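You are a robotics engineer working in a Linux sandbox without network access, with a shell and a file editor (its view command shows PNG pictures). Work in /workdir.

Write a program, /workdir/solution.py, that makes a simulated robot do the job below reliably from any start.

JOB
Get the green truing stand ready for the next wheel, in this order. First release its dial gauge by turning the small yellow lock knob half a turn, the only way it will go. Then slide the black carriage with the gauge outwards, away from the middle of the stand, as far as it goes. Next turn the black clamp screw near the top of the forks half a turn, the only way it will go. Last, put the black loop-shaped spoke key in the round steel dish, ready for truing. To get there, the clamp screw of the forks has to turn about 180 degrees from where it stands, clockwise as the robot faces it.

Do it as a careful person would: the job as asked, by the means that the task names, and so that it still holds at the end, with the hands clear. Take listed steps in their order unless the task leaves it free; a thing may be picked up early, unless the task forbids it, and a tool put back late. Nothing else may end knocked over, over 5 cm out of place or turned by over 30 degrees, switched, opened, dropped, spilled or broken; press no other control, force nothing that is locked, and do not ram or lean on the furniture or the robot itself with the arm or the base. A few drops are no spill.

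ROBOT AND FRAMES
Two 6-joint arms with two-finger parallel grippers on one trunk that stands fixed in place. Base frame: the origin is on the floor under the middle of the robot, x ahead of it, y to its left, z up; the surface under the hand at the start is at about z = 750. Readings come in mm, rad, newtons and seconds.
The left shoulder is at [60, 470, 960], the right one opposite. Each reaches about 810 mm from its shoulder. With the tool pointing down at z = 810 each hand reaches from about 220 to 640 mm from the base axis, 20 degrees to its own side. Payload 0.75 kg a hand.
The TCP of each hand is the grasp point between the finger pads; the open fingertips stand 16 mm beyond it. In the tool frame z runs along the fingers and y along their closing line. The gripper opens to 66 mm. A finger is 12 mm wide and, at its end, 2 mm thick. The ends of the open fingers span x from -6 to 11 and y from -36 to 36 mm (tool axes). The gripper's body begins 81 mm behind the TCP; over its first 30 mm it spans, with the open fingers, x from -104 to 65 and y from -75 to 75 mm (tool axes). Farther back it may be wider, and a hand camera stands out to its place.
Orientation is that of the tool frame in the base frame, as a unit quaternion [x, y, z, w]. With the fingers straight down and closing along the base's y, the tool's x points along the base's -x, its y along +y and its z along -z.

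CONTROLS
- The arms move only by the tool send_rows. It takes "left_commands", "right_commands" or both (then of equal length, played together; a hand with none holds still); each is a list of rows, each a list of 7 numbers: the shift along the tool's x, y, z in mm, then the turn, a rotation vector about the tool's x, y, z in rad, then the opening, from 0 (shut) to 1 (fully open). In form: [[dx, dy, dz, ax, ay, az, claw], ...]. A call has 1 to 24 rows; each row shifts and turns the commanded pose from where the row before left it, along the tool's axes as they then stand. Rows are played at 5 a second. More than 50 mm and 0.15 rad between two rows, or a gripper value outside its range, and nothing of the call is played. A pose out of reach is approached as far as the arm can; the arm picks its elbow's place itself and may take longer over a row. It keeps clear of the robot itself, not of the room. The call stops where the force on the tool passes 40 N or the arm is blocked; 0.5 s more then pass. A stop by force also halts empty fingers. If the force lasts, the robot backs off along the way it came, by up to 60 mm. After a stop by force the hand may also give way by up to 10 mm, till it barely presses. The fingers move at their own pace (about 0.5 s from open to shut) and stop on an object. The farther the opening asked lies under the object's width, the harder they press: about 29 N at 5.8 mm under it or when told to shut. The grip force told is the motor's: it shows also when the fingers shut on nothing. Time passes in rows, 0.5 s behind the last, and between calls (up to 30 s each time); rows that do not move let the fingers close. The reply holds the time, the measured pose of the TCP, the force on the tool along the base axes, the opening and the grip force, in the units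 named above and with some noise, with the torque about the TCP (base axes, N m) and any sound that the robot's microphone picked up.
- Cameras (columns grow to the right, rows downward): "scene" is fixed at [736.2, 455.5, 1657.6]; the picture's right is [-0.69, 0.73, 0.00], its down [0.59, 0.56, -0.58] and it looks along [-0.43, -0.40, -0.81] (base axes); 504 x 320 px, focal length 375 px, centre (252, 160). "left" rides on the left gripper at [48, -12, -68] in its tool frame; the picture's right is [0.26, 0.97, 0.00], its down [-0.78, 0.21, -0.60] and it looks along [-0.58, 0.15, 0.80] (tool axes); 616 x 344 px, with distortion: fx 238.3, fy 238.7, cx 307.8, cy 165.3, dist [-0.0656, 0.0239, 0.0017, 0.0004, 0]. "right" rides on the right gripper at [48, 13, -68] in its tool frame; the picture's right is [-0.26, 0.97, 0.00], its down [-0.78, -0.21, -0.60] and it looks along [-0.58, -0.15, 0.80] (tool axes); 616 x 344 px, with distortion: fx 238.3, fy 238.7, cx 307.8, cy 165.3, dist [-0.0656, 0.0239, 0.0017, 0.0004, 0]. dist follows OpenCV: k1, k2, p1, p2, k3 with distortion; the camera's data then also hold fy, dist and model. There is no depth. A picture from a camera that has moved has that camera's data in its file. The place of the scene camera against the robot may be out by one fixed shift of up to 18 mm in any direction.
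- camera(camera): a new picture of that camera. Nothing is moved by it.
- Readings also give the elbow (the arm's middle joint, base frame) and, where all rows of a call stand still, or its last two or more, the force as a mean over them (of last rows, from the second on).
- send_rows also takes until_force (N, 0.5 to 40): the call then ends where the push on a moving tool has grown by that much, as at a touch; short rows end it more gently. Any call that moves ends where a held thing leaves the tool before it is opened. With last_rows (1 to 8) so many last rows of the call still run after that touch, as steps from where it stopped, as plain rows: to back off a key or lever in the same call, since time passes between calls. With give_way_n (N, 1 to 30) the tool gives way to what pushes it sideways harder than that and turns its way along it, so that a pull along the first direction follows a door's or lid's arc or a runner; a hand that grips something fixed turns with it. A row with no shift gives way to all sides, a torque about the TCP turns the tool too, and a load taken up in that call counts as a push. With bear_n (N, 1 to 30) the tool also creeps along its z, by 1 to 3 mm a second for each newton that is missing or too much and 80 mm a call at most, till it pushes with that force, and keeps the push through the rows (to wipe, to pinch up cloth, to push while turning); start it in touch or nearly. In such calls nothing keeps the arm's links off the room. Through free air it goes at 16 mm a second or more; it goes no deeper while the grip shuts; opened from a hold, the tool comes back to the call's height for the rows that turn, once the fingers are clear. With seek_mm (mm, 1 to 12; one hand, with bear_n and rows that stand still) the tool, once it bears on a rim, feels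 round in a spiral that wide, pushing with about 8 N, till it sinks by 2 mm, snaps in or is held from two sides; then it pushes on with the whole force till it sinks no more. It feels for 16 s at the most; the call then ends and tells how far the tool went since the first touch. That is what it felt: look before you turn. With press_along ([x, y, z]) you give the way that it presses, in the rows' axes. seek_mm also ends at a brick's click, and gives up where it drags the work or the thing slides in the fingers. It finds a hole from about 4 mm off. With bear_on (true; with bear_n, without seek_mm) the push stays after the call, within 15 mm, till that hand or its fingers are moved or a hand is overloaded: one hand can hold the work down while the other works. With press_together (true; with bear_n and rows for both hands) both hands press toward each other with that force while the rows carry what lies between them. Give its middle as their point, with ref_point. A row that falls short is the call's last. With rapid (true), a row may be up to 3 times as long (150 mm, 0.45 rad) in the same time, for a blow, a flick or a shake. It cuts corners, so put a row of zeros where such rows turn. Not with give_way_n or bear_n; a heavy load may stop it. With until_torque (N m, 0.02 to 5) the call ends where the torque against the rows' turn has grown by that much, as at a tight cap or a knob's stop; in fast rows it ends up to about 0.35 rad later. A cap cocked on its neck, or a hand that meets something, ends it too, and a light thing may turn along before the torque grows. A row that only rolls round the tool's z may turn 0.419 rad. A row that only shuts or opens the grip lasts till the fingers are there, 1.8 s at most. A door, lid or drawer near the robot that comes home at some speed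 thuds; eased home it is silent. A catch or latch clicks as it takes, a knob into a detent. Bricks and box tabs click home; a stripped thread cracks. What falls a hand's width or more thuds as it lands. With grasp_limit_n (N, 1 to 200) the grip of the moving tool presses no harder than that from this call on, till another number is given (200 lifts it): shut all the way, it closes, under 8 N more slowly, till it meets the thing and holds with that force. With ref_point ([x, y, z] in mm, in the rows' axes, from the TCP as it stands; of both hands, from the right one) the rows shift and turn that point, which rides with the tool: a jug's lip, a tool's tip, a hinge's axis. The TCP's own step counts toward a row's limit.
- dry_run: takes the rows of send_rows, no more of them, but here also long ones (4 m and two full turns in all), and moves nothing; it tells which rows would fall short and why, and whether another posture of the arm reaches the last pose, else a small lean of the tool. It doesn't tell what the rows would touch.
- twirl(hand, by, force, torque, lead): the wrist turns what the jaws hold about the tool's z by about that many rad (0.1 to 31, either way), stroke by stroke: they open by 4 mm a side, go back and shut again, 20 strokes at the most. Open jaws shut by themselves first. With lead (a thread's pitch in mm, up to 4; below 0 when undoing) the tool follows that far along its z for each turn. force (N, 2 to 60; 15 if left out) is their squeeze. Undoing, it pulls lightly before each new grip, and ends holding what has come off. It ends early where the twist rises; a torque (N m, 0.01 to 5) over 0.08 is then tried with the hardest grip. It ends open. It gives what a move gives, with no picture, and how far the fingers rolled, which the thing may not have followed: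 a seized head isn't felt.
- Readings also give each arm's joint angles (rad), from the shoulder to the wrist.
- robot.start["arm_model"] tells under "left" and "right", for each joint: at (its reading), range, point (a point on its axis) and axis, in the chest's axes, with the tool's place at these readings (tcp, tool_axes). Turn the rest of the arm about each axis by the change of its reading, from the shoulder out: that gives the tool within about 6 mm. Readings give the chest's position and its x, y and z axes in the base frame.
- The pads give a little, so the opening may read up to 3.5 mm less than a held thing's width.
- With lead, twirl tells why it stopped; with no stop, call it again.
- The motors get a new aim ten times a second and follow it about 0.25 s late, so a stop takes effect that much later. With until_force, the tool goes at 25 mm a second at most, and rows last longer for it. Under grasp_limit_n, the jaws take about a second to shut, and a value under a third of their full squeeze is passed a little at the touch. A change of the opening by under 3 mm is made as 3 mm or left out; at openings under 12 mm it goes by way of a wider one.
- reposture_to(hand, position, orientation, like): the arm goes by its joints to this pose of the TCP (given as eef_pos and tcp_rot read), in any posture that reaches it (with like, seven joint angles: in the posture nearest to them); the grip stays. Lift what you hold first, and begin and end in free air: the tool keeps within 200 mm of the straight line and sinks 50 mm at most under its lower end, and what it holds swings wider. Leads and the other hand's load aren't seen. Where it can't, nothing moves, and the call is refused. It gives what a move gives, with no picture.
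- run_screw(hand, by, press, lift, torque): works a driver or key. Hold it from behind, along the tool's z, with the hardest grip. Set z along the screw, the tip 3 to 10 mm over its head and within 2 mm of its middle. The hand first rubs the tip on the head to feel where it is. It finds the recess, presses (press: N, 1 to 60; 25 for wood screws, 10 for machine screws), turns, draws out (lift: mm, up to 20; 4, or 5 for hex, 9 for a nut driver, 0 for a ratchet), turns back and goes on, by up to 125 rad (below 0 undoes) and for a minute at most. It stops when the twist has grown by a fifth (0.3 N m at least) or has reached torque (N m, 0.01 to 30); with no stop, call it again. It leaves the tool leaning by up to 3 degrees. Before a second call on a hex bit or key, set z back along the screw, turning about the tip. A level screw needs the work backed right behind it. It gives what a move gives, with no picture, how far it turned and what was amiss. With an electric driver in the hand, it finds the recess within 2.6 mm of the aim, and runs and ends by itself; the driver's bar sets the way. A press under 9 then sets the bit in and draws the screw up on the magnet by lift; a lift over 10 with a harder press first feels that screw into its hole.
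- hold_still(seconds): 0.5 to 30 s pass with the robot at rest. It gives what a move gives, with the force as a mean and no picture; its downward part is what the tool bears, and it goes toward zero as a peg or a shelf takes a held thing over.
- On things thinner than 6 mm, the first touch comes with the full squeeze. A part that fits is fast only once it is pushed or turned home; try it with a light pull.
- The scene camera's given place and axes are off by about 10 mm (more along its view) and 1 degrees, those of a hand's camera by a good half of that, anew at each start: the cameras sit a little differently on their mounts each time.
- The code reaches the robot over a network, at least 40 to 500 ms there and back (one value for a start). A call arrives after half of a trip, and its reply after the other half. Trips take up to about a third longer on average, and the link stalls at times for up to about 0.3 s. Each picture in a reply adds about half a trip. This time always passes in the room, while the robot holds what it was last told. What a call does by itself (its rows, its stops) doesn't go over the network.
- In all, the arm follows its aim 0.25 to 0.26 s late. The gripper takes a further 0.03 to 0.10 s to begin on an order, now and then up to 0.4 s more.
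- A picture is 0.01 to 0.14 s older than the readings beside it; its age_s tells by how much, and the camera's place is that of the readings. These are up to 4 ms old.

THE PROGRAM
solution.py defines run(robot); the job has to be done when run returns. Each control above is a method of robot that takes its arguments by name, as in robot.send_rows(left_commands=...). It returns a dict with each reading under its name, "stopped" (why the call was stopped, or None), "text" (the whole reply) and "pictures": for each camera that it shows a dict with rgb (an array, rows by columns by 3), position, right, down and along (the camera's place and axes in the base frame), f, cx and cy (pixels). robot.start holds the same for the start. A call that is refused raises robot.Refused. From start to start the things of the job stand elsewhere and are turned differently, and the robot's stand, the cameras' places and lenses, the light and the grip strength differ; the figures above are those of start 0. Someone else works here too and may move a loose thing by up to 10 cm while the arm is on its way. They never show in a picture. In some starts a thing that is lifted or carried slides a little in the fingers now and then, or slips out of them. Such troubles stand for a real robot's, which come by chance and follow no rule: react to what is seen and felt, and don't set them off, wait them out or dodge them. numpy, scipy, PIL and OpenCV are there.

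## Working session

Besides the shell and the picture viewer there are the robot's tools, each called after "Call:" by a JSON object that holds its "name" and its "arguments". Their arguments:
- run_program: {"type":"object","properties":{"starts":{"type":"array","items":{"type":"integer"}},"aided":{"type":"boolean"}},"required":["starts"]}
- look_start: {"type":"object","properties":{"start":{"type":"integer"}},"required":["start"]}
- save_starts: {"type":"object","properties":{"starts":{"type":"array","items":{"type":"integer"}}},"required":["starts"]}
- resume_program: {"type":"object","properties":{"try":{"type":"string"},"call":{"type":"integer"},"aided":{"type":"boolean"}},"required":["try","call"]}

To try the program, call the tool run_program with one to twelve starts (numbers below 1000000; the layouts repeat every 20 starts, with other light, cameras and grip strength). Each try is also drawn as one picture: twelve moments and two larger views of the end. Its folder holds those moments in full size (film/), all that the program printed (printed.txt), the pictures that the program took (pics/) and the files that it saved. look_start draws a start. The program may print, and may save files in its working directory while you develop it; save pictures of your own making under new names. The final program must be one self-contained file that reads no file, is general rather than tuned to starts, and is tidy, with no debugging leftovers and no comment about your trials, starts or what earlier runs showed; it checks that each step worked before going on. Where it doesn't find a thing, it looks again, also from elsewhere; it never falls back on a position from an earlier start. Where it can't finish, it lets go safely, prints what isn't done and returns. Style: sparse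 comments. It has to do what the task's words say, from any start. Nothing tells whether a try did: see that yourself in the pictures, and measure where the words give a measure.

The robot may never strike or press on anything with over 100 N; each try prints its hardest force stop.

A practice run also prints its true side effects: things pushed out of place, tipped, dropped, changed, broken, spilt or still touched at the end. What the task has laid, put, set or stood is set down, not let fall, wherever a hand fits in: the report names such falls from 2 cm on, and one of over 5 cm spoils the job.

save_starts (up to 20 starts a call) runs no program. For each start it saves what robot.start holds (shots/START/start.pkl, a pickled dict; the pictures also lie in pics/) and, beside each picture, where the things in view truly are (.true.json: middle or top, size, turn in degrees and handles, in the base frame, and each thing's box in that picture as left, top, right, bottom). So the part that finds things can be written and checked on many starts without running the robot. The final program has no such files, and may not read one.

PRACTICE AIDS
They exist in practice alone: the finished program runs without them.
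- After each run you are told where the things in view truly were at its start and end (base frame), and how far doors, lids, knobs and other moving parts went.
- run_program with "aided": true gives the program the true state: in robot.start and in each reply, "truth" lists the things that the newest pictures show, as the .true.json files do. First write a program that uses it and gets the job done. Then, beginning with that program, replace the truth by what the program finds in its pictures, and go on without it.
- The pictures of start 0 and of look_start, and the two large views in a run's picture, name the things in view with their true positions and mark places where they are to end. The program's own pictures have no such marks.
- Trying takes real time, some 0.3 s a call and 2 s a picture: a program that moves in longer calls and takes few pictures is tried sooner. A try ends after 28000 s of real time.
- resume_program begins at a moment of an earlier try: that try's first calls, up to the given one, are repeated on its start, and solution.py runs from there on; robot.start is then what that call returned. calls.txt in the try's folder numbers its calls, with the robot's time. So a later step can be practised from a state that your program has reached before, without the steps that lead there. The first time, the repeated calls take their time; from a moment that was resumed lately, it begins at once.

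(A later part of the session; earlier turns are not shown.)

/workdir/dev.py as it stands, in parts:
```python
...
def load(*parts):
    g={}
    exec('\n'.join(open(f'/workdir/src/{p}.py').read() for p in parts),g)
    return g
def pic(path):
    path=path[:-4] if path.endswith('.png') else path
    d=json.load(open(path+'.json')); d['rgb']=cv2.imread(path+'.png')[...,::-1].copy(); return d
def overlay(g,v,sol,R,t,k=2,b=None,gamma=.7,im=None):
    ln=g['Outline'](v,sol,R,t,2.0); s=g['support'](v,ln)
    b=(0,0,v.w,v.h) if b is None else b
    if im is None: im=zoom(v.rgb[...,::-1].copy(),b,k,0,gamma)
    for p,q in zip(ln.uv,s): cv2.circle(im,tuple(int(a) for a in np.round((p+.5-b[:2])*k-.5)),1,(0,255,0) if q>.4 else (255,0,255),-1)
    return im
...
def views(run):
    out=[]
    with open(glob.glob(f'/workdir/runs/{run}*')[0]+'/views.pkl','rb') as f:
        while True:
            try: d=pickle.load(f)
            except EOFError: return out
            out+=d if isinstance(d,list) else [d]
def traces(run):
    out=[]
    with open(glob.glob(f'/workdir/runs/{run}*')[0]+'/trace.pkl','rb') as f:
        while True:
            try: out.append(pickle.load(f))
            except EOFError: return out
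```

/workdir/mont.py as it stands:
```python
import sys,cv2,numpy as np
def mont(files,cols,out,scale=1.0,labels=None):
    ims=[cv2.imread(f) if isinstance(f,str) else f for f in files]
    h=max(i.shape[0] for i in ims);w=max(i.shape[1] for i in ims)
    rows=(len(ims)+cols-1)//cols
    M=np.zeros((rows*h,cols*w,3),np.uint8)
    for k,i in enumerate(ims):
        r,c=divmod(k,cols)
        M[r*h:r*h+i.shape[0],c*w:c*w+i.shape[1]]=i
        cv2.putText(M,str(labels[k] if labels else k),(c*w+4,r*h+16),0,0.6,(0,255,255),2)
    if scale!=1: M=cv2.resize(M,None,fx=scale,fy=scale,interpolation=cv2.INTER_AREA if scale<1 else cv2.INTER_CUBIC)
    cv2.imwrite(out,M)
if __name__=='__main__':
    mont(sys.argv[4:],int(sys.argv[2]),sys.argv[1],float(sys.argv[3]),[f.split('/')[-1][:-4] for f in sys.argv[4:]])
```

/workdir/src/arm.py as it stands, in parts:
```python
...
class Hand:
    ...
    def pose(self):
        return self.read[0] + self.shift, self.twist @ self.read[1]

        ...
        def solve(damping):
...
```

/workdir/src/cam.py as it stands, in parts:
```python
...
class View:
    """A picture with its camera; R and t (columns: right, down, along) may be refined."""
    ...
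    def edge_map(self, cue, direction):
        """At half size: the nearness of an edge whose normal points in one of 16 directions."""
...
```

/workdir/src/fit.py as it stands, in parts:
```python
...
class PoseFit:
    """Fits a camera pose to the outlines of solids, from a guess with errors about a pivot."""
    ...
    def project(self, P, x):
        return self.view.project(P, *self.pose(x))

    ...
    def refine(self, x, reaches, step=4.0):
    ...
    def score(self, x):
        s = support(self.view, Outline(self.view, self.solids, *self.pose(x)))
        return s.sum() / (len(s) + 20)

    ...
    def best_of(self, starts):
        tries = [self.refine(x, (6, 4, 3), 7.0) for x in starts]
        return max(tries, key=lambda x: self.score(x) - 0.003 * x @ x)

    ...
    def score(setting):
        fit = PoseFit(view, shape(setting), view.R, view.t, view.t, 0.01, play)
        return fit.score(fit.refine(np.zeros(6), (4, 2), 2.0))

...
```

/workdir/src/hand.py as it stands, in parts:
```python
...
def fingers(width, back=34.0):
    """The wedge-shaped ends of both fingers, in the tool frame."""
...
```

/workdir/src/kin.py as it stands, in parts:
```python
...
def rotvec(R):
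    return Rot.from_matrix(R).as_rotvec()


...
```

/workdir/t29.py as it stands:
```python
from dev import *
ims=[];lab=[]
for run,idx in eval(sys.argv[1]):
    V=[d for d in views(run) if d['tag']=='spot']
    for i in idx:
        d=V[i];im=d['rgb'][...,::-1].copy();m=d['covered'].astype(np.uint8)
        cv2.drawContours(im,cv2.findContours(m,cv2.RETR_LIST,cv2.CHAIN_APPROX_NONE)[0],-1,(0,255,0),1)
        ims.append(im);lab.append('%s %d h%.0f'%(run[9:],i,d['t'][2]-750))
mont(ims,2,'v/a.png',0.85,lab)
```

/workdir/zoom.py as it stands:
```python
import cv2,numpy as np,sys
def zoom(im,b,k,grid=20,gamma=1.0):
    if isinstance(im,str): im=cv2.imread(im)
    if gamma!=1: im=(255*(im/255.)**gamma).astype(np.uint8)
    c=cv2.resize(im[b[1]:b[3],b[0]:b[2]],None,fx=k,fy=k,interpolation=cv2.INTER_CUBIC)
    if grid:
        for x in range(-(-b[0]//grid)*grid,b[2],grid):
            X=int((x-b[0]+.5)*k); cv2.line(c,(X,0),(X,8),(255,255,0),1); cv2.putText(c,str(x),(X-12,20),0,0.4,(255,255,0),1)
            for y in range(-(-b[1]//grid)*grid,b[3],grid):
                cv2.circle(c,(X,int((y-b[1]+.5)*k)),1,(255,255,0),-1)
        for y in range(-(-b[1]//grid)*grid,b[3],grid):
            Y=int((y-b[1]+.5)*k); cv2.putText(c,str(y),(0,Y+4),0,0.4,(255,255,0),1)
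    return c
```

```bash
cd /workdir && cat src/stand.py src/hand.py src/fit.py
```

```text
BENCH = 750.0

# The stand's shape in its own frame: origin on the bench under the plate's middle, the carriage
# sliding outwards along -x, the lock knob pointing along +y.
KNOB = np.array([-69.0, 123.4, 31.0])
WING = np.array([-107.5, -35.0, 190.0])
TRAVEL = 40.0
PLATE = np.array([139.2, 153.4])


def paddle(turn=0.0, slide=0.0):
    x = KNOB[0] - slide
    return box(YELLOW, (x - 11.9, x + 11.9), (116.1, 131), (27.6, 34.4), Y * turn, 1.5)


def carriage(slide=0.0):
    x = KNOB[0] - slide
    return [box(PLAIN, (x - 16.6, x + 16.6), (67, 103.8), (21, 36.2), radius=2.2),
            rod(PLAIN, (x, 110, 31), Y, 3.8, 6), rod(PLAIN, (x, 85.3, 62), Z, 4.9, 26),
            rod(PLAIN, (x, 85.3, 113), Y, 26.9, 8.5, 32)]


def wing(turn=0.0):
    return box(PLAIN, (-115.6, -99.4), (-38.1, -31.9), (174.2, 205.8), X * turn)


@cache
def framework():
    solids = [box(GREEN, (-PLATE[0], PLATE[0]), (-PLATE[1], PLATE[1]), (11, 12.4)),
              box(BRIGHT, (36.1, 127.2), (120.8, 145.1), (12.4, 12.6)),
              box(PLAIN, (-135.1, -34.5), (72.5, 99.5), (12.4, 20.1)),
              box(PLAIN, (-84.1, -65.4), (-54.1, -15.9), (19, 204.1)),
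              box(PLAIN, (64.4, 82.3), (-54.1, -15.9), (19, 204.4)),
              box(PLAIN, (-115.8, -64.7), (-61.9, -8.1), (12.4, 19))]
    for xs, low in (((-65.4, -59.2), 150), ((56.8, 64), 165)):
        solids.append(box(PLAIN, xs, (-56.3, -13.7), (low, 228.7)))
        for side in (-1, 1):
            horn = ((5.2, 228.7), (21.3, 228.7), (21.3, 257.2), (17.9, 257.2), (5.2, 237.6))
            solids.append(Solid(PLAIN, *[[(x, -35 + side * y, z) for y, z in horn] for x in xs]))
    for side in (-1, 1):
        solids.append(rod(PLAIN, (-88.7, -35 + side * 12.7, 172), X, 2.9, 4.7, 12))
        solids.append(rod(PLAIN, (-101, -35 + side * 17.9, 20), Z, 5.5, 0.8, 12))
    return solids


class Thing:
    """Something that rests on the bench, with a frame of its own."""

    def __init__(self, origin, yaw, score=1.0):
        self.score = score
        self.put(origin, yaw)

    def put(self, origin, yaw):
        self.origin, self.yaw, self.axes = np.array([origin[0], origin[1], BENCH]), yaw, rot(Z * yaw)

    def to_base(self, p, R):
        return self.origin + self.axes @ p, self.axes @ R

    def to_own(self, p, R):
        return self.axes.T @ (p - self.origin), self.axes.T @ R


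class Stand(Thing):
    knob = slide = screw = 0.0
    screw_goal = None

    def solids(self, without=()):
        parts = {"knob": [paddle(self.knob, self.slide)], "carriage": carriage(self.slide), "screw": [wing(self.screw)]}
        return framework() + [s for name, part in parts.items() if name not in without for s in part]

    def hides(self, place, eye):
        """Whether a place on the bench lies under or behind the stand."""
        place, eye = (np.array([place, eye]) - self.origin) @ self.axes
        return any(s.hides(place[None] + 4 * Z, eye, 3.0)[0] for s in self.solids())

    def clearance(self, points):
        own = (points - self.origin) @ self.axes
        return min((own @ s.normals.T - s.offsets).max(1).min() - s.radius for s in self.solids())


# The middle line of the spoke key's loop, which rests on its taller steel nose at +x.
LOOP = np.array([(16.3, 5, 5.8), (3, 18.2, 5), (-19.2, 18.4, 3.8), (-24.3, 0, 3.2),
                 (-19.2, -18.4, 3.8), (3, -18.2, 5), (16.3, -5, 5.8)])
DISH_RADIUS, DISH_HEIGHT, DISH_FLOOR = 74.0, 42.0, 13.5


class Key(Thing):
    least_fit = 0.2

    def solids(self):
        return [tube(GREY, a, b, 2.9) for a, b in zip(LOOP, LOOP[1:])] + [box(None, (15, 25), (-7, 7), (0, 12))]


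class Dish(Thing):
    least_fit = 0.36

    def solids(self):
        return [rod(GREEN, (0, 0, DISH_HEIGHT - 0.5), Z, DISH_RADIUS, 0.5, 48)]

    def clearance(self, points):
        own = points - self.origin
        height = np.clip(own[:, 2], 0, DISH_HEIGHT)
        wall = DISH_RADIUS - 0.3 * (DISH_HEIGHT - height)
        return np.hypot(np.linalg.norm(own[:, :2], axis=1) - wall, own[:, 2] - height).min() - 1
OPEN = 66.0
TIP_Z = 15.0


def fingers(width, back=34.0):
    """The wedge-shaped ends of both fingers, in the tool frame."""
    def section(side, d):
        x0, x1 = -2.0 - 0.36 * d, 7.8 + 0.2 * d
        y0, y1 = width / 2 + 0.1 * d, width / 2 + 1.85 + 0.436 * d
        return [(x, side * y, TIP_Z - d) for x, y in ((x0, y0), (x1, y0), (x1, y1), (x0, y1))]
    return [Solid(DARK, section(side, back), section(side, 0)) for side in (-1, 1)]


def finger_mask(view, width, R, t):
    """The pixels that the fingers cover, for a camera at (R, t) in the tool frame."""
    uv = np.stack(np.meshgrid(np.arange(0, view.w, 4), np.arange(0, view.h, 4)), -1) + 1.5
    far = t + 300 * view.rays(uv.reshape(-1, 2)) @ view.R @ R.T
    hit = np.any([f.hides(far, t, 0.8) for f in fingers(width, 90)], 0).reshape(uv.shape[:2])
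    return np.kron(hit, np.ones((4, 4), bool))[:view.h, :view.w]


def lattice(*spans):
    axes = [np.linspace(low, high, int((high - low) / 12) + 2) for low, high in spans]
    return np.stack(np.meshgrid(*axes), -1).reshape(-1, 3)


def hull(width, mount):
    """Points of the fingers, the gripper's body and its camera, in the tool frame."""
    blades = [(x, side * (width / 2 + 1.85 + 0.436 * d), TIP_Z - d)
              for d in range(0, 97, 8) for side in (-1, 1) for x in (-2 - 0.3 * d, 3, 7.8 + 0.2 * d)]
    camera = mount[1] + lattice((-10, 10), (-10, 10), (-10, 10)) @ mount[0].T
    return np.vstack([blades, camera, lattice((-32, 32), (-75, 75), (-130, -81)),
                      lattice((-104, -32), (-22, 22), (-130, -81))])
class Solid:
    """A convex body between two parallel polygons, grown by a radius; `cue` names its outline's contrast."""

    def __init__(self, cue, bottom, top, radius=0.0):
        self.cue, self.radius = cue, radius
        a, b = np.array(bottom, float), np.array(top, float)
        n = len(a)
        self.corners = np.vstack([a, b])
        self.centre = self.corners.mean(0)
        i = np.arange(n)
        j = (i + 1) % n
        cap = np.cross(a[1] - a[0], a[2] - a[1])
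        normals = np.vstack([np.cross(a[j] - a, b - a), cap, cap])
        anchors = np.vstack([a, a[0], b[0]])
        normals *= np.sign(((anchors - self.centre) * normals).sum(1))[:, None]
        self.normals = normals / np.linalg.norm(normals, axis=1)[:, None]
        self.offsets = (self.normals * anchors).sum(1)
        self.edges = np.vstack([np.c_[i, j, i, np.full(n, n)], np.c_[i + n, j + n, i, np.full(n, n + 1)],
                                np.c_[j, j + n, i, j]])

    def across(self, axis):
        """Drops the edges that run along an axis, as they tell little of a turn about it or a slide along it."""
        run = self.corners[self.edges[:, 0]] - self.corners[self.edges[:, 1]]
        self.edges = self.edges[np.abs(run @ axis) < 0.9 * np.linalg.norm(run, axis=1)]
        return self

    def outline(self, eye):
        front = self.normals @ eye > self.offsets
        return self.edges[front[self.edges[:, 2]] != front[self.edges[:, 3]], :2]

    def hides(self, P, eye, margin=0.0):
        den = (eye - P) @ self.normals.T
        s = (self.offsets + 0.7 * self.radius + margin - P @ self.normals.T) / np.where(np.abs(den) < 1e-9, 1e-9, den)
        enter = np.where(den < 0, s, -np.inf).max(1)
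        leave = np.where(den >= 0, s, np.inf).min(1)
        return (leave > np.maximum(enter, 0.001)) & (enter < 1)


SQUARE = np.array([(-1, -1), (1, -1), (1, 1), (-1, 1)])


def prism(cue, polygon, half, centre, axes, radius=0.0):
    flat = np.c_[polygon, np.zeros(len(polygon))] @ axes.T + centre
    return Solid(cue, flat - half * axes[:, 2], flat + half * axes[:, 2], radius)


def box(cue, xs, ys, zs, turn=(0, 0, 0), radius=0.0):
    span = np.array([xs, ys, zs], float)
    half = np.abs(span[:, 1] - span[:, 0]) / 2 - radius
    return prism(cue, half[:2] * SQUARE, half[2], span.mean(1), rot(turn), radius)


def rod(cue, centre, axis, radius, half, sides=16):
    a = (np.arange(sides) + 0.5) * 2 * np.pi / sides
    return prism(cue, radius * np.c_[np.cos(a), np.sin(a)], half, centre, frame(axis, np.roll(axis, 1)))


def tube(cue, a, b, radius):
    solid = prism(cue, 0.05 * SQUARE, np.linalg.norm(b - a) / 2, (a + b) / 2, frame(b - a, Z), radius)
    solid.edges = solid.edges[-4:]
    return solid


class Outline:
    """Points on the visible outlines of solids, as seen from the camera pose (R, t)."""

    def __init__(self, view, solids, R, t, step=4.0, margin=3):
        rows = []
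        for k, s in enumerate(solids):
            if s.cue is None:
                continue
            for a, b in s.outline(t):
                length = np.linalg.norm(s.corners[b] - s.corners[a])
                reach = np.linalg.norm((s.corners[a] + s.corners[b]) / 2 - t)
                n = int(np.clip(length * view.f[0] / reach / step, 1, 160 / step))
                trim = min(max(1.2 - s.radius, 0) / length, 0.3)
                rows += [(k, a, b, trim + (1 - 2 * trim) * (m + 0.5) / n) for m in range(n)]
        self.index, self.eye = np.array(rows).reshape(-1, 4), t
        P, T = self.points(solids)
        which = self.index[:, 0].astype(int)
        uv = view.project(P, R, t)
        keep = view.inside(uv, margin) & ((P - t) @ R[:, 2] > 0.45 * np.linalg.norm(P - t, axis=1))
        for k, s in enumerate(solids):
            keep &= ~(s.hides(P, t, 2.0 if s.cue is None else -0.05) & (which != k))
        if view.covered is not None:
            px = np.clip(uv, 0, [view.w - 1, view.h - 1]).astype(int)
            keep &= ~view.covered[px[:, 1], px[:, 0]]
        self.index, self.which, self.P, self.uv = self.index[keep], which[keep], P[keep], uv[keep]
        d = view.project(self.P + 0.01 * T[keep], R, t) - self.uv
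        n = np.c_[d[:, 1], -d[:, 0]] / (np.linalg.norm(d, axis=1)[:, None] + 1e-12)
        inward = self.P + 0.02 * (np.array([s.centre for s in solids])[self.which] - self.P)
        self.n = n * np.sign(((self.uv - view.project(inward, R, t)) * n).sum(1))[:, None]
        self.cue = np.array([s.cue or 0 for s in solids])[self.which]

    def points(self, solids):
        which = self.index[:, 0].astype(int)
        first = np.cumsum([0] + [len(s.corners) for s in solids])[which]
        corners = np.vstack([s.corners for s in solids])
        A, B = (corners[first + self.index[:, c].astype(int)] for c in (1, 2))
        out = np.cross(B - A, A - self.eye)
        out *= np.sign((out * (A - np.array([s.centre for s in solids])[which])).sum(1))[:, None]
        out *= (np.array([s.radius for s in solids])[which] / (np.linalg.norm(out, axis=1) + 1e-9))[:, None]
        return A + (B - A) * self.index[:, 3:] + out, B - A


PLAIN, GREEN, YELLOW, GREY, BRIGHT, DARK = range(1, 7)


def contrast(cue, inner, outer):
    """Strength of the step from inner to outer colours; about 1 is a faint but clear edge."""
    a, b = inner.mean(-1) + 20, outer.mean(-1) + 20
    light = (a - b) / np.sqrt(50 * (a + b))
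    hue = (inner + 20) / a[..., None] - (outer + 20) / b[..., None]
    hue = hue * np.sqrt((a + b) / 200)[..., None]
    plain = np.sqrt(light ** 2 + 2 * (hue ** 2).sum(-1))
    green = 1.5 * (hue[..., 1] - hue[..., 0])
    yellow = hue[..., 0] - hue[..., 2]
    return np.select([cue == GREEN, cue == YELLOW, cue == GREY, cue == BRIGHT, cue == DARK],
                     [green, yellow, -yellow, light, np.where(light < 0.01, plain, plain / 3)], plain) / 0.04


def find_edges(view, line, reach):
    """Offset along each normal to the best edge within reach (px), and the trust in it."""
    s = np.arange(-reach - 1.5, reach + 1.6, 0.5)
    side = np.c_[-line.n[:, 1], line.n[:, 0]][:, None]
    uv = line.uv[:, None] + line.n[:, None] * s[None, :, None]
    c = sum(view.sample(uv + side * o) for o in (-1.2, 0, 1.2)) / 3
    G = contrast(line.cue[:, None], c[:, :-4], c[:, 4:])
    s = s[3:-3]
    mid = G[:, 1:-1]
    peaks = mid * ((mid >= G[:, 2:]) & (mid > G[:, :-2]))
    k = (np.sqrt(np.clip(peaks, 0, 9)) * np.exp(-(s / (reach + 0.5)) ** 2)).argmax(1)
    i = np.arange(len(k))
    a, b, c = G[i, k], G[i, k + 1], G[i, k + 2]
    return s[k] + 0.25 * np.clip((a - c) / (a - 2 * b + c - 1e-9), -1, 1), np.clip(peaks[i, k] - 0.6, 0, 1)


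def support(view, line):
    """For each outline point, how well it sits on an edge (0 to 1)."""
    if not len(line.uv):
        return np.zeros(0)
    d, w = find_edges(view, line, 2)
    return w * np.exp(-0.5 * (d / 0.9) ** 2)


class PoseFit:
    """Fits a camera pose to the outlines of solids, from a guess with errors about a pivot."""

    def __init__(self, view, solids, R, t, pivot, sigma_turn, sigma_shift):
        self.view, self.solids, self.R0, self.t0, self.pivot = view, solids, R, t, pivot
        self.sigma = np.r_[np.radians(sigma_turn) * np.ones(3), sigma_shift * np.ones(3)]
        self.rng = np.random.default_rng(0)

    def pose(self, x):
        x = x * self.sigma
        turn = rot(x[:3])
        return turn @ self.R0, self.pivot + turn @ (self.t0 - self.pivot) + x[3:]

    def project(self, P, x):
        return self.view.project(P, *self.pose(x))

    def jacobian(self, P, x):
        uv = self.project(P, x)
        return uv, np.stack([(self.project(P, x + 0.01 * e) - uv) / 0.01 for e in np.eye(6)], -1)

    def refine(self, x, reaches, step=4.0):
        for reach in reaches:
            line = Outline(self.view, self.solids, *self.pose(x), step)
            if len(line.uv) < 8:
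                break
            d, trust = find_edges(self.view, line, reach)
            J = np.einsum("na,nak->nk", line.n, self.jacobian(line.P, x)[1])
            dx = np.zeros(6)
            for scale in np.array([2, 1, 0.7, 0.5]) * max(reach / 2.5, 1):
                w = 0.3 * trust / (1 + ((d - J @ dx) / scale) ** 2) ** 2 / max(reach / 2.5, 1) ** 2
                dx = np.linalg.solve((J.T * w) @ J + np.eye(6), (J.T * w) @ d - x)
            x = x + dx
        return x

    def score(self, x):
        s = support(self.view, Outline(self.view, self.solids, *self.pose(x)))
        return s.sum() / (len(s) + 20)

    def candidates(self, draws, keep):
        """Slides the outline over the picture, for several poses drawn from the guess's errors."""
        view = self.view
        line = Outline(view, self.solids, self.R0, self.t0, 7.0)
        if len(line.uv) < 8:
            return []
        J = self.jacobian(line.P, np.zeros(6))[1].mean(0)
        spread = J @ J.T
        gain = J.T @ np.linalg.inv(spread)
        r = int(np.clip(1.6 * np.sqrt(spread.diagonal().max()), 3, 44))
        bins = np.round(np.arctan2(line.n[:, 1], line.n[:, 0]) * 8 / np.pi).astype(int) % 16
        kinds, layer = np.unique(line.cue * 16 + bins, return_inverse=True)
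        pad = r + 20
        maps = np.stack([np.pad(view.edge_map(k // 16, k % 16), pad, constant_values=0.3) for k in kinds])
        windows = np.lib.stride_tricks.sliding_window_view(maps, (2 * r + 1, 2 * r + 1), (1, 2))
        shifts = 2.0 * np.stack(np.meshgrid(np.arange(-r, r + 1), np.arange(-r, r + 1)), -1)
        cost = 0.008 * ((shifts @ gain.T) ** 2).sum(-1)
        found = []
        for k in range(draws):
            x = self.rng.normal(size=6) * (k > 0)
            x -= gain @ (J @ x)
            at = np.round(self.project(line.P, x) / 2).astype(int) + pad - r
            at = np.clip(at, 0, np.array(windows.shape[2:0:-1]) - 1)
            fit = windows[layer, at[:, 1], at[:, 0]].mean(0) - cost - 0.004 * x @ x
            best = np.unravel_index(fit.argmax(), fit.shape)
            found.append((fit[best], x + gain @ shifts[best]))
        return [x for _, x in sorted(found, key=lambda f: -f[0])[:keep]]

    def neighbours(self, x, count):
        """Poses around x whose outlines lie within a few pixels of its own."""
        line = Outline(self.view, self.solids, *self.pose(x), 7.0)
        if len(line.uv) < 8:
            return []
        J = np.einsum("na,nak->nk", line.n, self.jacobian(line.P, x)[1])
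        return list(self.rng.multivariate_normal(x, np.linalg.inv(J.T @ J / len(J) / 4 + np.eye(6)), count))

    def best_of(self, starts):
        tries = [self.refine(x, (6, 4, 3), 7.0) for x in starts]
        return max(tries, key=lambda x: self.score(x) - 0.003 * x @ x)

    def solve(self, draws=100, keep=6, rounds=1):
        x = self.best_of([np.zeros(6)] + self.candidates(draws, keep))
        for _ in range(rounds):
            x = self.best_of([x] + self.neighbours(x, 8))
        x = self.refine(x, (3, 2, 2))
        return (*self.pose(x), self.score(x))


def best_setting(view, shape, settings, play=1.0):
    """The setting of a moving part whose outline fits a located view best, and how well it does."""
    def score(setting):
        fit = PoseFit(view, shape(setting), view.R, view.t, view.t, 0.01, play)
        return fit.score(fit.refine(np.zeros(6), (4, 2), 2.0))

    step = settings[1] - settings[0]
    coarse = max(settings, key=score)
    fine = coarse + step * np.linspace(-1.2, 1.2, 9)
    scores = np.array([score(s) for s in fine])
    weight = np.exp((scores - scores.max()) / 0.02)
    return weight @ fine / weight.sum(), scores.max()
```

```bash
cd /workdir && python t29.py "[('017_start312',(1,2,8,9)),('017_start158',(4,5,6))]" && python -c "
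from dev import *
for r in ('017_start312','017_start158'):
    V=views(r)
    for k in (2,6,-1):
        t=V[k]['truth']
        print(r,{n:(t[n].get('middle') or t[n].get('top'),t[n].get('turn')) for n in t if 'key' in n or 'dish' in n})
print(V[6]['truth']['spoke key'])
"
```

```text
017_start312 {'spoke key': (None, None), 'steel parts dish': (None, None)}
017_start312 {'spoke key': (None, None), 'steel parts dish': (None, None)}
017_start312 {'spoke key': (None, None), 'steel parts dish': (None, None)}
017_start158 {'spoke key': (None, None), 'steel parts dish': (None, None)}
017_start158 {'spoke key': (None, None), 'steel parts dish': (None, None)}
017_start158 {'spoke key': (None, None), 'steel parts dish': (None, None)}
{'name': 'spoke key', 'centre': [294.0, 78.0, 754.0], 'size': [55.0, 47.0, 12.0], 'yaw': -154.0, 'tilt': 2, 'foot_top_z': [747.0, 761.0]}
```

View /workdir/v/a.png

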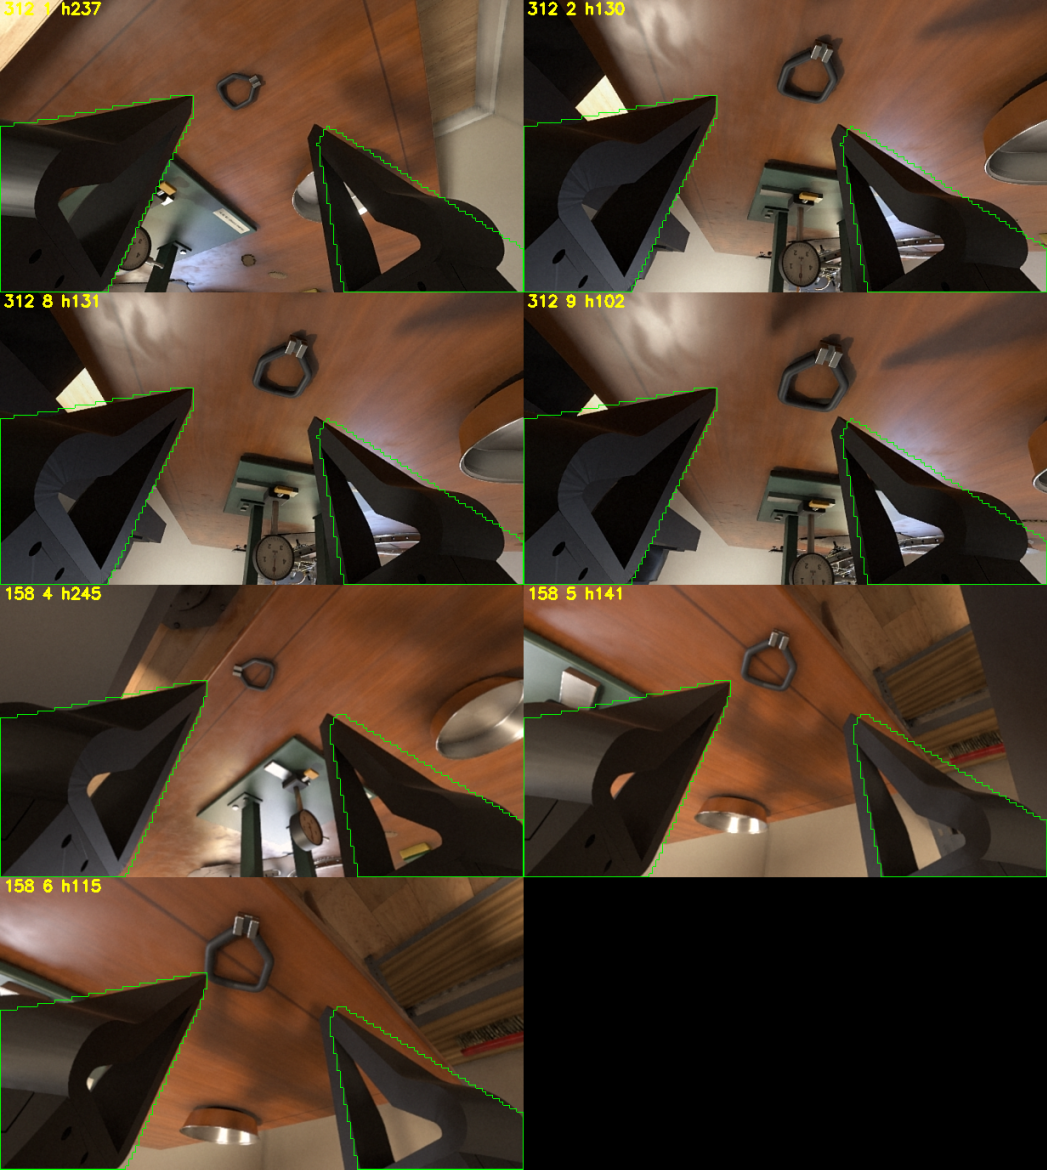

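```bash
cd /workdir && grep -h mount runs/01[2-7]*/log.txt; ls runs/017_start158 runs/017_start158/pics | head -20; cat src/cam.py
```

```text
left mount 0.59 [ 44.7 -11.6 -68.5] [ 47.2 -11.  -67.3]
right mount 0.54 [ 41.5   8.1 -67.2] [ 49.5  14.4 -66.3]
left mount 0.52 [ 50.3  -9.4 -76.5] [ 47.9 -11.2 -67.5]
right mount 0.53 [ 50.9  16.6 -67.9] [ 48.5  13.6 -67.6]
left mount 0.56 [ 43.9  -5.  -63.6] [ 48.6 -12.2 -67.7]
right mount 0.57 [ 48.9  11.3 -76.4] [ 48.5  13.  -67.3]
left mount 0.56 [ 43.9  -5.  -63.6] [ 48.6 -12.2 -67.7]
right mount 0.57 [ 48.9  11.3 -76.4] [ 48.5  13.  -67.3]
left mount 0.55 [ 45.1 -11.5 -71.6] [ 46.1 -11.6 -67.4]
right mount 0.54 [ 48.2   8.6 -66.8] [ 46.6  13.6 -67.3]
left mount 0.56 [ 47.3 -15.6 -77.2] [ 47.7 -11.3 -67.4]
right mount 0.41 [ 47.3  12.3 -73.5] [ 48.   13.2 -67.2]
left mount 0.57 [ 47.2 -13.1 -68.5] [ 46.1 -12.5 -67.6]
right mount 0.58 [ 47.6  13.4 -63.4] [ 46.4  12.9 -67.2]
left mount 0.59 [ 46.7 -10.1 -66.3] [ 47.9 -10.6 -67.6]
right mount 0.50 [ 47.8  15.  -73.8] [ 48.4  13.5 -67.3]
left mount 0.56 [ 38.4 -11.4 -68.7] [ 49.3 -12.3 -67.2]
right mount 0.53 [ 53.6  13.3 -71.6] [ 48.7  12.5 -67.4]
left mount 0.55 [ 45.1 -11.5 -71.6] [ 46.1 -11.6 -67.4]
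right mount 0.54 [ 48.2   8.6 -66.8] [ 46.6  13.6 -67.3]
left mount 0.57 [ 47.2 -13.1 -68.5] [ 46.1 -12.5 -67.6]
right mount 0.58 [ 47.6  13.4 -63.4] [ 46.4  12.9 -67.2]
left mount 0.60 [ 47.6 -11.4 -69.4] [ 46.2 -12.8 -67.6]
right mount 0.60 [ 48.4   9.1 -68.2] [ 46.8  12.9 -67.3]
left mount 0.59 [ 46.7 -10.1 -66.3] [ 47.9 -10.6 -67.6]
right mount 0.50 [ 47.8  15.  -73.8] [ 48.4  13.5 -67.3]
left mount 0.34 [ 42.8 -14.6 -62.2] [ 46.6 -11.7 -67.3]
right mount 0.59 [ 49.2   9.1 -71.1] [ 47.3  13.6 -67.6]
left mount 0.55 [ 45.1 -11.5 -71.6] [ 46.1 -11.6 -67.4]
left mount 0.54 [ 50.3 -12.2 -76.4] [ 46.1 -12.3 -67.6]
right mount 0.57 [ 43.9   8.9 -72.6] [ 46.5  13.1 -67.3]
left mount 0.53 [ 47.7 -10.4 -64.4] [ 46.  -13.1 -67.4]
right mount 0.56 [ 42.2   9.  -66. ] [ 46.3  12.7 -67.2]
left mount 0.37 [ 50.9 -17.8 -68.2] [ 45.7 -11.1 -66.3]
right mount 0.53 [ 47.7  12.6 -64.2] [ 47.2  13.5 -67.5]
left mount 0.57 [ 42.3 -10.3 -65.6] [ 49.  -12.3 -67.4]
right mount 0.52 [ 48.3   8.1 -69.7] [ 48.4  12.2 -67.5]
left mount 0.38 [ 52.  -13.  -68.4] [ 44.9 -13.6 -65.6]
right mount 0.40 [ 51.2  13.1 -69.4] [ 46.2  12.1 -67.3]
left mount 0.43 [ 41.1  -9.5 -63.4] [ 48.9 -13.5 -67.2]
right mount 0.50 [ 49.6  12.3 -68.5] [ 48.4  11.8 -67.3]
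runs/017_start158:
calls.txt
film
film.png
log.txt
pics
printed.txt
solution.py
trace.pkl
views.pkl

runs/017_start158/pics:
000_left.json
000_left.png
000_right.json
000_right.png
000_scene.json
000_scene.png
003_scene.json
003_scene.png
import cv2
from scipy import ndimage


class View:
    """A picture with its camera; R and t (columns: right, down, along) may be refined."""

    def __init__(self, pic):
        self.rgb = np.asarray(pic["rgb"])
        self.h, self.w = self.rgb.shape[:2]
        self.t = np.array(pic["position"], float)
        self.R = Rot.from_matrix(np.column_stack([pic["right"], pic["down"], pic["along"]])).as_matrix()
        self.f = np.array([pic["f"], pic.get("fy", pic["f"])], float)
        self.c = np.array([pic["cx"], pic["cy"]], float)
        self.dist = np.array(pic.get("dist", np.zeros(5)), float)
        self.smooth = cv2.GaussianBlur(self.rgb.astype(np.float32), (0, 0), 0.8)
        self.covered = None
        self.maps = {}

    def bend(self, x, y):
        k1, k2, p1, p2, k3 = self.dist
        r2 = np.minimum(x * x + y * y, 4.0)
        s = 1 + r2 * (k1 + r2 * (k2 + r2 * k3))
        return np.stack([x * s + 2 * p1 * x * y + p2 * (r2 + 2 * x * x),
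                         y * s + p1 * (r2 + 2 * y * y) + 2 * p2 * x * y], -1)

    def project(self, P, R=None, t=None):
        Q = (np.asarray(P, float) - (self.t if t is None else t)) @ (self.R if R is None else R)
        z = np.maximum(Q[..., 2], 1.0)
        return self.bend(Q[..., 0] / z, Q[..., 1] / z) * self.f + self.c

    def rays(self, uv):
        goal = (np.asarray(uv, float) - self.c) / self.f
        xy = goal.copy()
        for _ in range(12):
            xy += goal - self.bend(xy[..., 0], xy[..., 1])
        return np.concatenate([xy, np.ones(xy.shape[:-1] + (1,))], -1) @ self.R.T

    def on_level(self, uv, z):
        d = self.rays(uv)
        return self.t + d * ((z - self.t[2]) / np.minimum(d[..., 2], -1e-3))[..., None]

    def inside(self, uv, margin=0):
        return ((uv[..., 0] >= margin) & (uv[..., 0] <= self.w - 1 - margin)
                & (uv[..., 1] >= margin) & (uv[..., 1] <= self.h - 1 - margin))

    def sample(self, uv):
        m = uv.astype(np.float32)
        return cv2.remap(self.smooth, m[..., 0], m[..., 1], cv2.INTER_LINEAR, borderMode=cv2.BORDER_REPLICATE)

    def edge_map(self, cue, direction):
        """At half size: the nearness of an edge whose normal points in one of 16 directions."""
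        if (cue, direction) not in self.maps:
            n = np.array([np.cos(direction * np.pi / 8), np.sin(direction * np.pi / 8)])
            uv = np.stack(np.meshgrid(np.arange(0, self.w, 2), np.arange(0, self.h, 2)), -1)
            side = np.array([-n[1], n[0]])
            across = contrast(np.array(cue), self.sample(uv - 1.3 * n), self.sample(uv + 1.3 * n))
            along = contrast(np.array(PLAIN), self.sample(uv - 1.3 * side), self.sample(uv + 1.3 * side))
            edge = np.clip((across - 1.5 * along - 0.2) / 2, 0, 1).astype(np.float32)
            self.maps[cue, direction] = cv2.GaussianBlur(cv2.dilate(edge, np.ones((3, 3))), (0, 0), 0.8)
        return self.maps[cue, direction]
```

```bash
cd /workdir && cat > t34.py <<'E'
from dev import *
g=load('kin','cam','fit','hand')
Rot=g['Rot']
def case(run,name):
    d=pic(f'runs/{run}/pics/000_{name}')
    tr=[t for t in traces(run)]
    return d
import re
def start_pose(run,name):
    txt=open(f'runs/{run}/calls.txt').read()
    return txt[:1500]
print(start_pose('017_start158','left'))
print(json.load(open('runs/017_start158/pics/000_left.json')))
E
python t34.py
```

```text
1 4.0 s send_rows
2 4.9 s reposture_to
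3 5.2 s camera
4 8.9 s send_rows
5 9.1 s camera
6 9.8 s camera
7 10.2 s camera
8 14.0 s send_rows
9 14.3 s camera
10 16.8 s send_rows
11 17.1 s camera
12 20.0 s send_rows
13 20.3 s camera
14 22.7 s send_rows
15 22.9 s camera
16 25.4 s dry_run
17 29.1 s send_rows
18 32.2 s send_rows
19 32.5 s camera
20 34.8 s send_rows
21 35.1 s camera
22 37.1 s send_rows
23 39.1 s send_rows
24 40.2 s send_rows
25 41.4 s send_rows
26 42.8 s send_rows
27 43.9 s send_rows
28 45.5 s send_rows
29 48.8 s send_rows
30 51.1 s send_rows
31 52.1 s reposture_to
32 55.5 s send_rows
33 55.7 s camera
34 56.4 s camera
35 60.1 s send_rows
36 60.4 s camera
37 62.6 s dry_run
38 66.2 s send_rows
39 69.3 s send_rows
40 70.9 s send_rows
41 72.4 s send_rows
42 73.6 s send_rows
43 73.8 s camera
44 76.8 s send_rows
45 78.3 s send_rows
46 80.0 s send_rows
47 81.1 s send_rows
48 81.3 s camera
49 83.3 s send_rows
50 85.9 s send_rows
51 87.2 s send_rows
52 88.4 s send_rows
53 89.5 s send_rows
54 90.7 s send_rows
55 92.2 s send_rows
56 93.4 s send_rows
57 94.8 s send_rows
58 98.2 s send_rows
59 100.5 s send_rows
60 101.5 s reposture_to
61 104.8 s send_rows
62 105.1 s camera
63 105.6 s camera
64 109.4 s send_rows
65 109.6 s camera
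66 111.8 s dry_run
67 115.4 s send_rows
68 118.7 s send_rows
69 120.5 s send_rows
70 122.0 s send_rows
71 123.2 s send_rows
72 123.4 s camera
73 126.3 s send_rows
74 127.9 s send_rows
75 129.5 s send_rows
76 130.7 s send_rows
77 130.9 s camera
78 132.9 s se
{'position': [267.7, 154.8, 1182.7], 'right': [-0.2558, 0.9667, 0.0125], 'down': [0.7805, 0.1989, 0.5926], 'along': [0.5704, 0.1613, -0.8053], 'f': 238.3, 'cx': 307.8, 'cy': 165.3, 'fy': 238.7, 'dist': [-0.0656, 0.0239, 0.0017, 0.0004, 0], 'model': 'radial', 'age_s': 0.041}
```

Call:
{"name": "save_starts", "arguments": {"starts": [158,312,422,211,115,105]}}

```text
shots/158: start.pkl, pics/000_scene.true.json, pics/000_right.true.json, pics/000_left.true.json
shots/312: start.pkl, pics/000_scene.true.json, pics/000_right.true.json, pics/000_left.true.json
shots/422: start.pkl, pics/000_scene.true.json, pics/000_right.true.json, pics/000_left.true.json
shots/211: start.pkl, pics/000_scene.true.json, pics/000_right.true.json, pics/000_left.true.json
shots/115: start.pkl, pics/000_scene.true.json, pics/000_right.true.json, pics/000_left.true.json
shots/105: start.pkl, pics/000_scene.true.json, pics/000_right.true.json, pics/000_left.true.json
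```

```bash
cd /workdir && cat > t34.py <<'E'
from dev import *
g=load('kin','cam','fit','hand')
globals().update({k:g[k] for k in ('Rot','View','PoseFit','fingers','rotvec')})
def case(s,name):
    st=pickle.load(open(f'shots/{s}/start.pkl','rb'))
    v=View(st['pictures'][name]);p=np.array(st[name+'_eef_pos']);R=Rot.from_quat(st[name+'_tcp_rot']).as_matrix()
    return v,R.T@v.R,R.T@(v.t-p),st[name+'_gripper_width']
if __name__=='__main__':
    ims=[];lab=[]
    for s in (158,312,422):
        for name in ('left',):
            v,R,t,w=case(s,name)
            R1,t1,sc=PoseFit(v,fingers(w),R,t,t,0.5,4.0).solve(40,3)
            R2,t2,sc2=PoseFit(v,fingers(w),R,t,t,1.0,5.0).solve(200,10,3)
            print(s,name,w,sc,t1,sc2,t2,np.degrees(rotvec(R.T@R2)),t)
            for RR,tt in((R1,t1),(R2,t2)):
                ims.append(overlay(g,v,fingers(w),RR,tt,2,np.array([130,80,500,344]),gamma=.5));lab.append(str(s))
    mont(ims,2,'v/a.png',0.8,lab)
E
python t34.py
```

```text
158 left 65.9 0.3744287482356695 [ 50.92 -17.84 -68.18] 0.4795613737312719 [ 54.43 -13.68 -71.95] [ 0.05 -0.27  0.23] [ 45.7  -11.14 -66.34]
312 left 66.0 0.3821737276182839 [ 51.99 -13.   -68.36] 0.43457979687246173 [ 51.44 -13.74 -66.61] [ 0.27  0.51 -0.88] [ 44.9  -13.59 -65.63]
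422 left 66.0 0.4344519582343393 [ 41.11  -9.47 -63.36] 0.572871635755982 [ 39.59 -10.45 -59.08] [ 0.2  -0.02 -0.19] [ 48.88 -13.46 -67.22]
```

View /workdir/v/a.png

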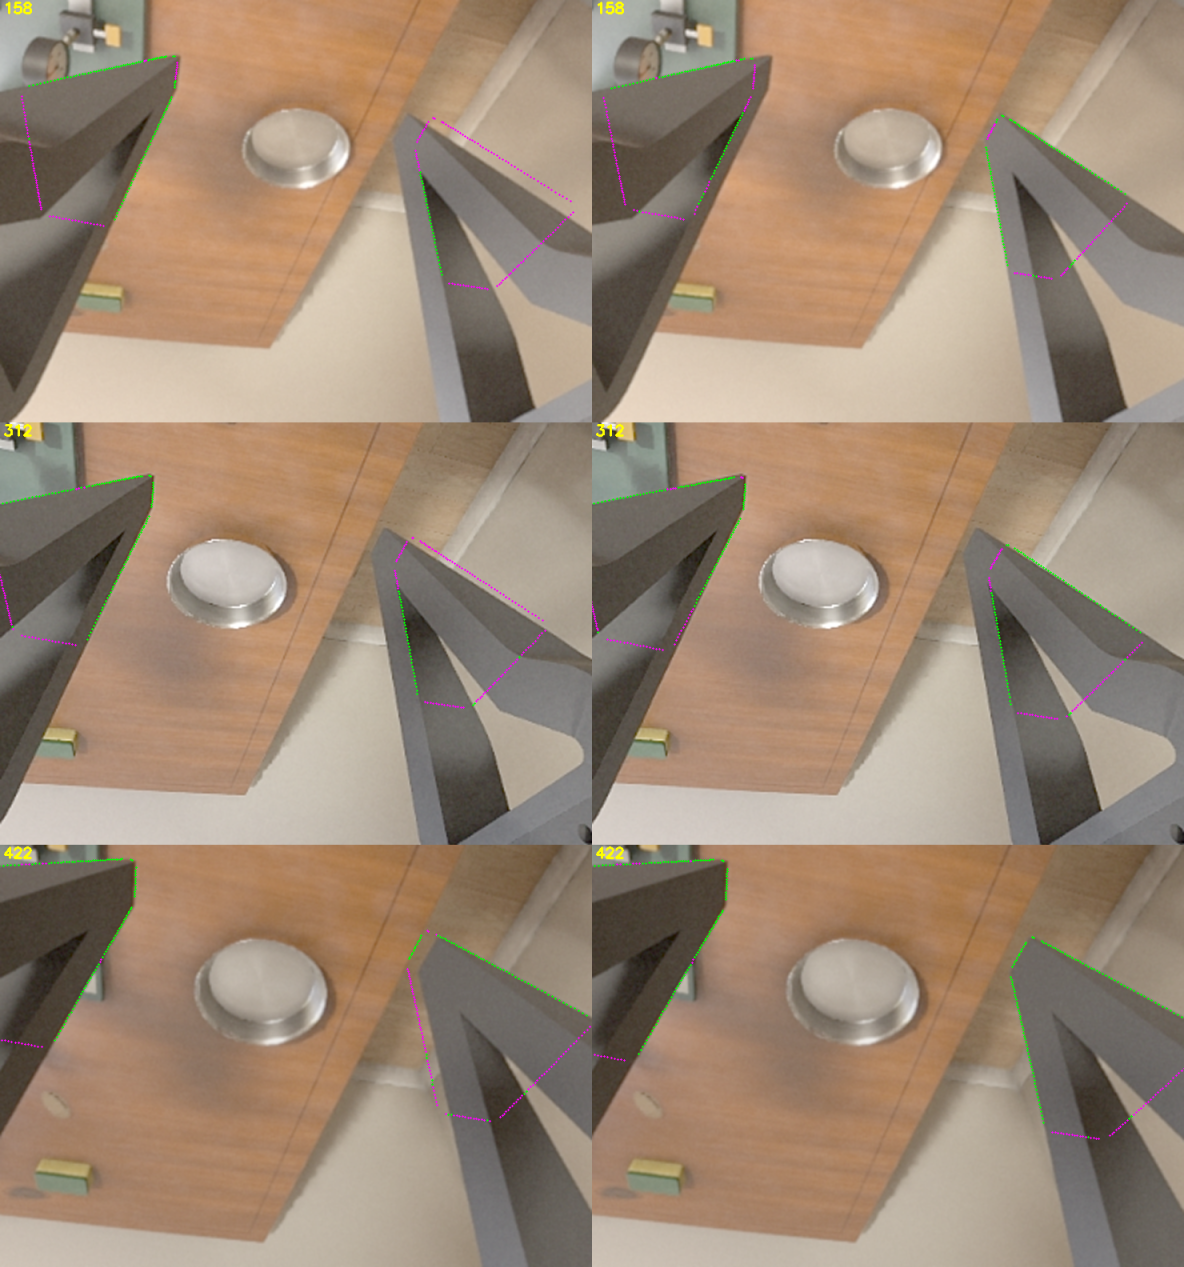

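```bash
cd /workdir
cat > t35.py <<'E'
from t34 import *
import time
Outline,lattice=g['Outline'],g['lattice']
def fing(w):
    out=fingers(w)
    for f in out: f.edges=f.edges[4:]
    return out
def mount(v,R,t,w):
    sol=fing(w)
    fit=PoseFit(v,sol,R,t,t,0.6,5.0)
    line=Outline(v,sol,R,t,7.0)
    a=np.arange(-18,18.1,1.5)
    shifts=np.stack(np.meshgrid(a,a,a),-1).reshape(-1,3)
    bins=np.round(np.arctan2(line.n[:,1],line.n[:,0])*8/np.pi).astype(int)%16
    at=np.clip(np.round(v.project(line.P-shifts[:,None],R,t)/2).astype(int),0,[v.w//2-1,v.h//2-1])
    sc=np.mean([v.edge_map(g['DARK'],b)[at[:,k,1],at[:,k,0]] for k,b in enumerate(bins)],0)
    order=np.argsort(-sc)
    starts=[np.r_[0,0,0,shifts[k]/5] for k in order[:20]]
    x=fit.best_of(starts)
    x=fit.refine(x,(3,2,2))
    return (*fit.pose(x),fit.score(x),sc.max())
if __name__=='__main__':
    from multiprocessing import Pool
    def job(a):
        s,name=a
        v,R,t,w=case(s,name);t0=time.process_time()
        R1,t1,sc,m=mount(v,R,t,w);dt=time.process_time()-t0
        R0,t0,s0=PoseFit(v,fingers(w),R,t,t,0.5,4.0).solve(40,3)
        return s,name,sc,m,t1-t,np.degrees(rotvec(R.T@R1)),s0,np.linalg.norm(t0-t1),dt
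    S=sorted(int(s) for s in os.listdir('shots'))
    res=Pool(8).map(job,[(s,n) for s in S for n in('left','right')])
    for r in sorted(res,key=lambda r:r[2])[:14]: print(*[np.round(a,2) if not isinstance(a,str) else a for a in r])
    print('differs');
    for r in res:
        if r[7]>1.5: print(*[np.round(a,2) if not isinstance(a,str) else a for a in r])
    D=np.array([r[4] for r in res]);print(D.mean(0),D.std(0),np.abs(D).max(0)); A=np.array([r[5] for r in res]);print(A.mean(0),A.std(0))
    print(np.percentile([r[2] for r in res],[0,10,50,90]))
E
nproc; OMP_NUM_THREADS=1 python t35.py
```

```text
2
312 left 0.65 0.98 [5.03 2.79 4.65] [0.03 0.25 0.2 ] 0.38 7.97 0.24
158 left 0.66 0.98 [ 8.69 -2.85 -5.52] [ 0.01 -0.11  0.2 ] 0.37 6.35 0.22
24 right 0.7 0.91 [ 4.95  6.79 -6.67] [-0.12  0.16 -0.45] 0.51 0.02 0.23
36 left 0.71 0.92 [ 1.05 -6.01 -9.49] [0.01 0.09 0.03] 0.41 6.02 0.23
20 right 0.72 0.87 [-2.66  0.93 -4.26] [ 0.16 -0.07  0.43] 0.51 0.11 0.25
1 right 0.72 0.91 [ 1.75 -0.37  2.63] [-0.05 -0.04 -0.  ] 0.5 0.16 0.29
26 right 0.72 0.9 [-8.9   3.41 -1.17] [-0.03  0.13  0.23] 0.51 0.06 0.26
312 right 0.72 0.91 [ 6.45  2.9  -6.71] [-0.02  0.03  0.2 ] 0.4 4.98 0.21
23 right 0.73 0.9 [-8.02 -6.45 -1.08] [-0.05  0.18 -0.61] 0.54 0.16 0.26
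15 right 0.73 0.89 [ 1.59 -4.96  0.42] [ 0.12 -0.26  0.35] 0.54 0.03 0.22
158 right 0.73 0.89 [ 0.47 -0.91  3.38] [ 0.04 -0.1   0.22] 0.53 0.09 0.26
29 right 0.73 0.91 [ 7.99 -1.08 -3.65] [ 0.21 -0.24  0.58] 0.55 0.17 0.25
27 right 0.73 0.9 [ 2.36  3.08 -0.33] [ 0.01 -0.04  0.29] 0.53 0.06 0.23
2 right 0.73 0.86 [ 3.31  0.28 -4.97] [ 0.27 -0.09 -0.19] 0.53 0.13 0.25
differs
5 right 0.75 0.9 [-0.21  1.63 -6.75] [-0.1   0.08  0.02] 0.48 8.02 0.22
7 right 0.77 0.93 [  1.19   4.57 -13.46] [-0.01 -0.02  0.72] 0.5 7.77 0.27
9 left 0.84 0.93 [-6.63 -2.21 13.8 ] [-0.07 -0.07  0.06] 0.34 9.08 0.3
14 right 0.74 0.91 [ 4.26  2.37 -4.93] [ 0.1  -0.12  0.44] 0.51 7.7 0.25
16 left 0.78 0.97 [ -1.8   -1.3  -12.73] [-0.11  0.12 -0.38] 0.53 8.73 0.26
17 right 0.77 0.96 [ 0.63 -1.68 -9.94] [-0.12 -0.15 -0.14] 0.41 3.98 0.27
18 right 0.77 0.94 [  3.87   9.03 -11.4 ] [-0.02  0.02  0.28] 0.5 7.02 0.21
28 right 0.79 0.99 [  0.13   2.17 -11.69] [-0.16 -0.22  0.62] 0.52 8.67 0.23
30 right 0.74 0.88 [-6.38  0.51  8.7 ] [ 0.14 -0.05 -0.05] 0.46 3.61 0.22
35 right 0.76 0.93 [ 3.71  4.49 -6.26] [-0.1  -0.06 -0.32] 0.42 5.85 0.25
36 left 0.71 0.92 [ 1.05 -6.01 -9.49] [0.01 0.09 0.03] 0.41 6.02 0.23
158 left 0.66 0.98 [ 8.69 -2.85 -5.52] [ 0.01 -0.11  0.2 ] 0.37 6.35 0.22
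312 left 0.65 0.98 [5.03 2.79 4.65] [0.03 0.25 0.2 ] 0.38 7.97 0.24
312 right 0.72 0.91 [ 6.45  2.9  -6.71] [-0.02  0.03  0.2 ] 0.4 4.98 0.21
422 left 0.8 0.96 [-9.26  2.94  8.16] [ 0.16  0.02 -0.18] 0.43 4.67 0.22
422 right 0.75 0.88 [ 3.26  3.77 -8.2 ] [-0.11 -0.04  0.2 ] 0.5 7.96 0.22
[-0.27 -0.32 -1.57] [4.02 3.61 5.75] [10.96 10.94 13.8 ]
[-0.    0.    0.09] [0.16 0.15 0.32]
[0.65 0.73 0.79 0.83]
```

```bash
cd /workdir && cat > t36.py <<'E'
from t35 import *
ims=[];lab=[]
for s,name in ((312,'left'),(158,'left'),(24,'right'),(36,'left'),(16,'left'),(7,'right')):
    v,R,t,w=case(s,name)
    R1,t1,sc,m=mount(v,R,t,w)
    ims.append(overlay(g,v,fing(w),R1,t1,2,np.array([110,60,510,344]),gamma=.5));lab.append('%d %s %.2f'%(s,name,sc))
mont(ims,2,'v/a.png',0.7,lab)
E
python t36.py
```

```text
(no output)
```

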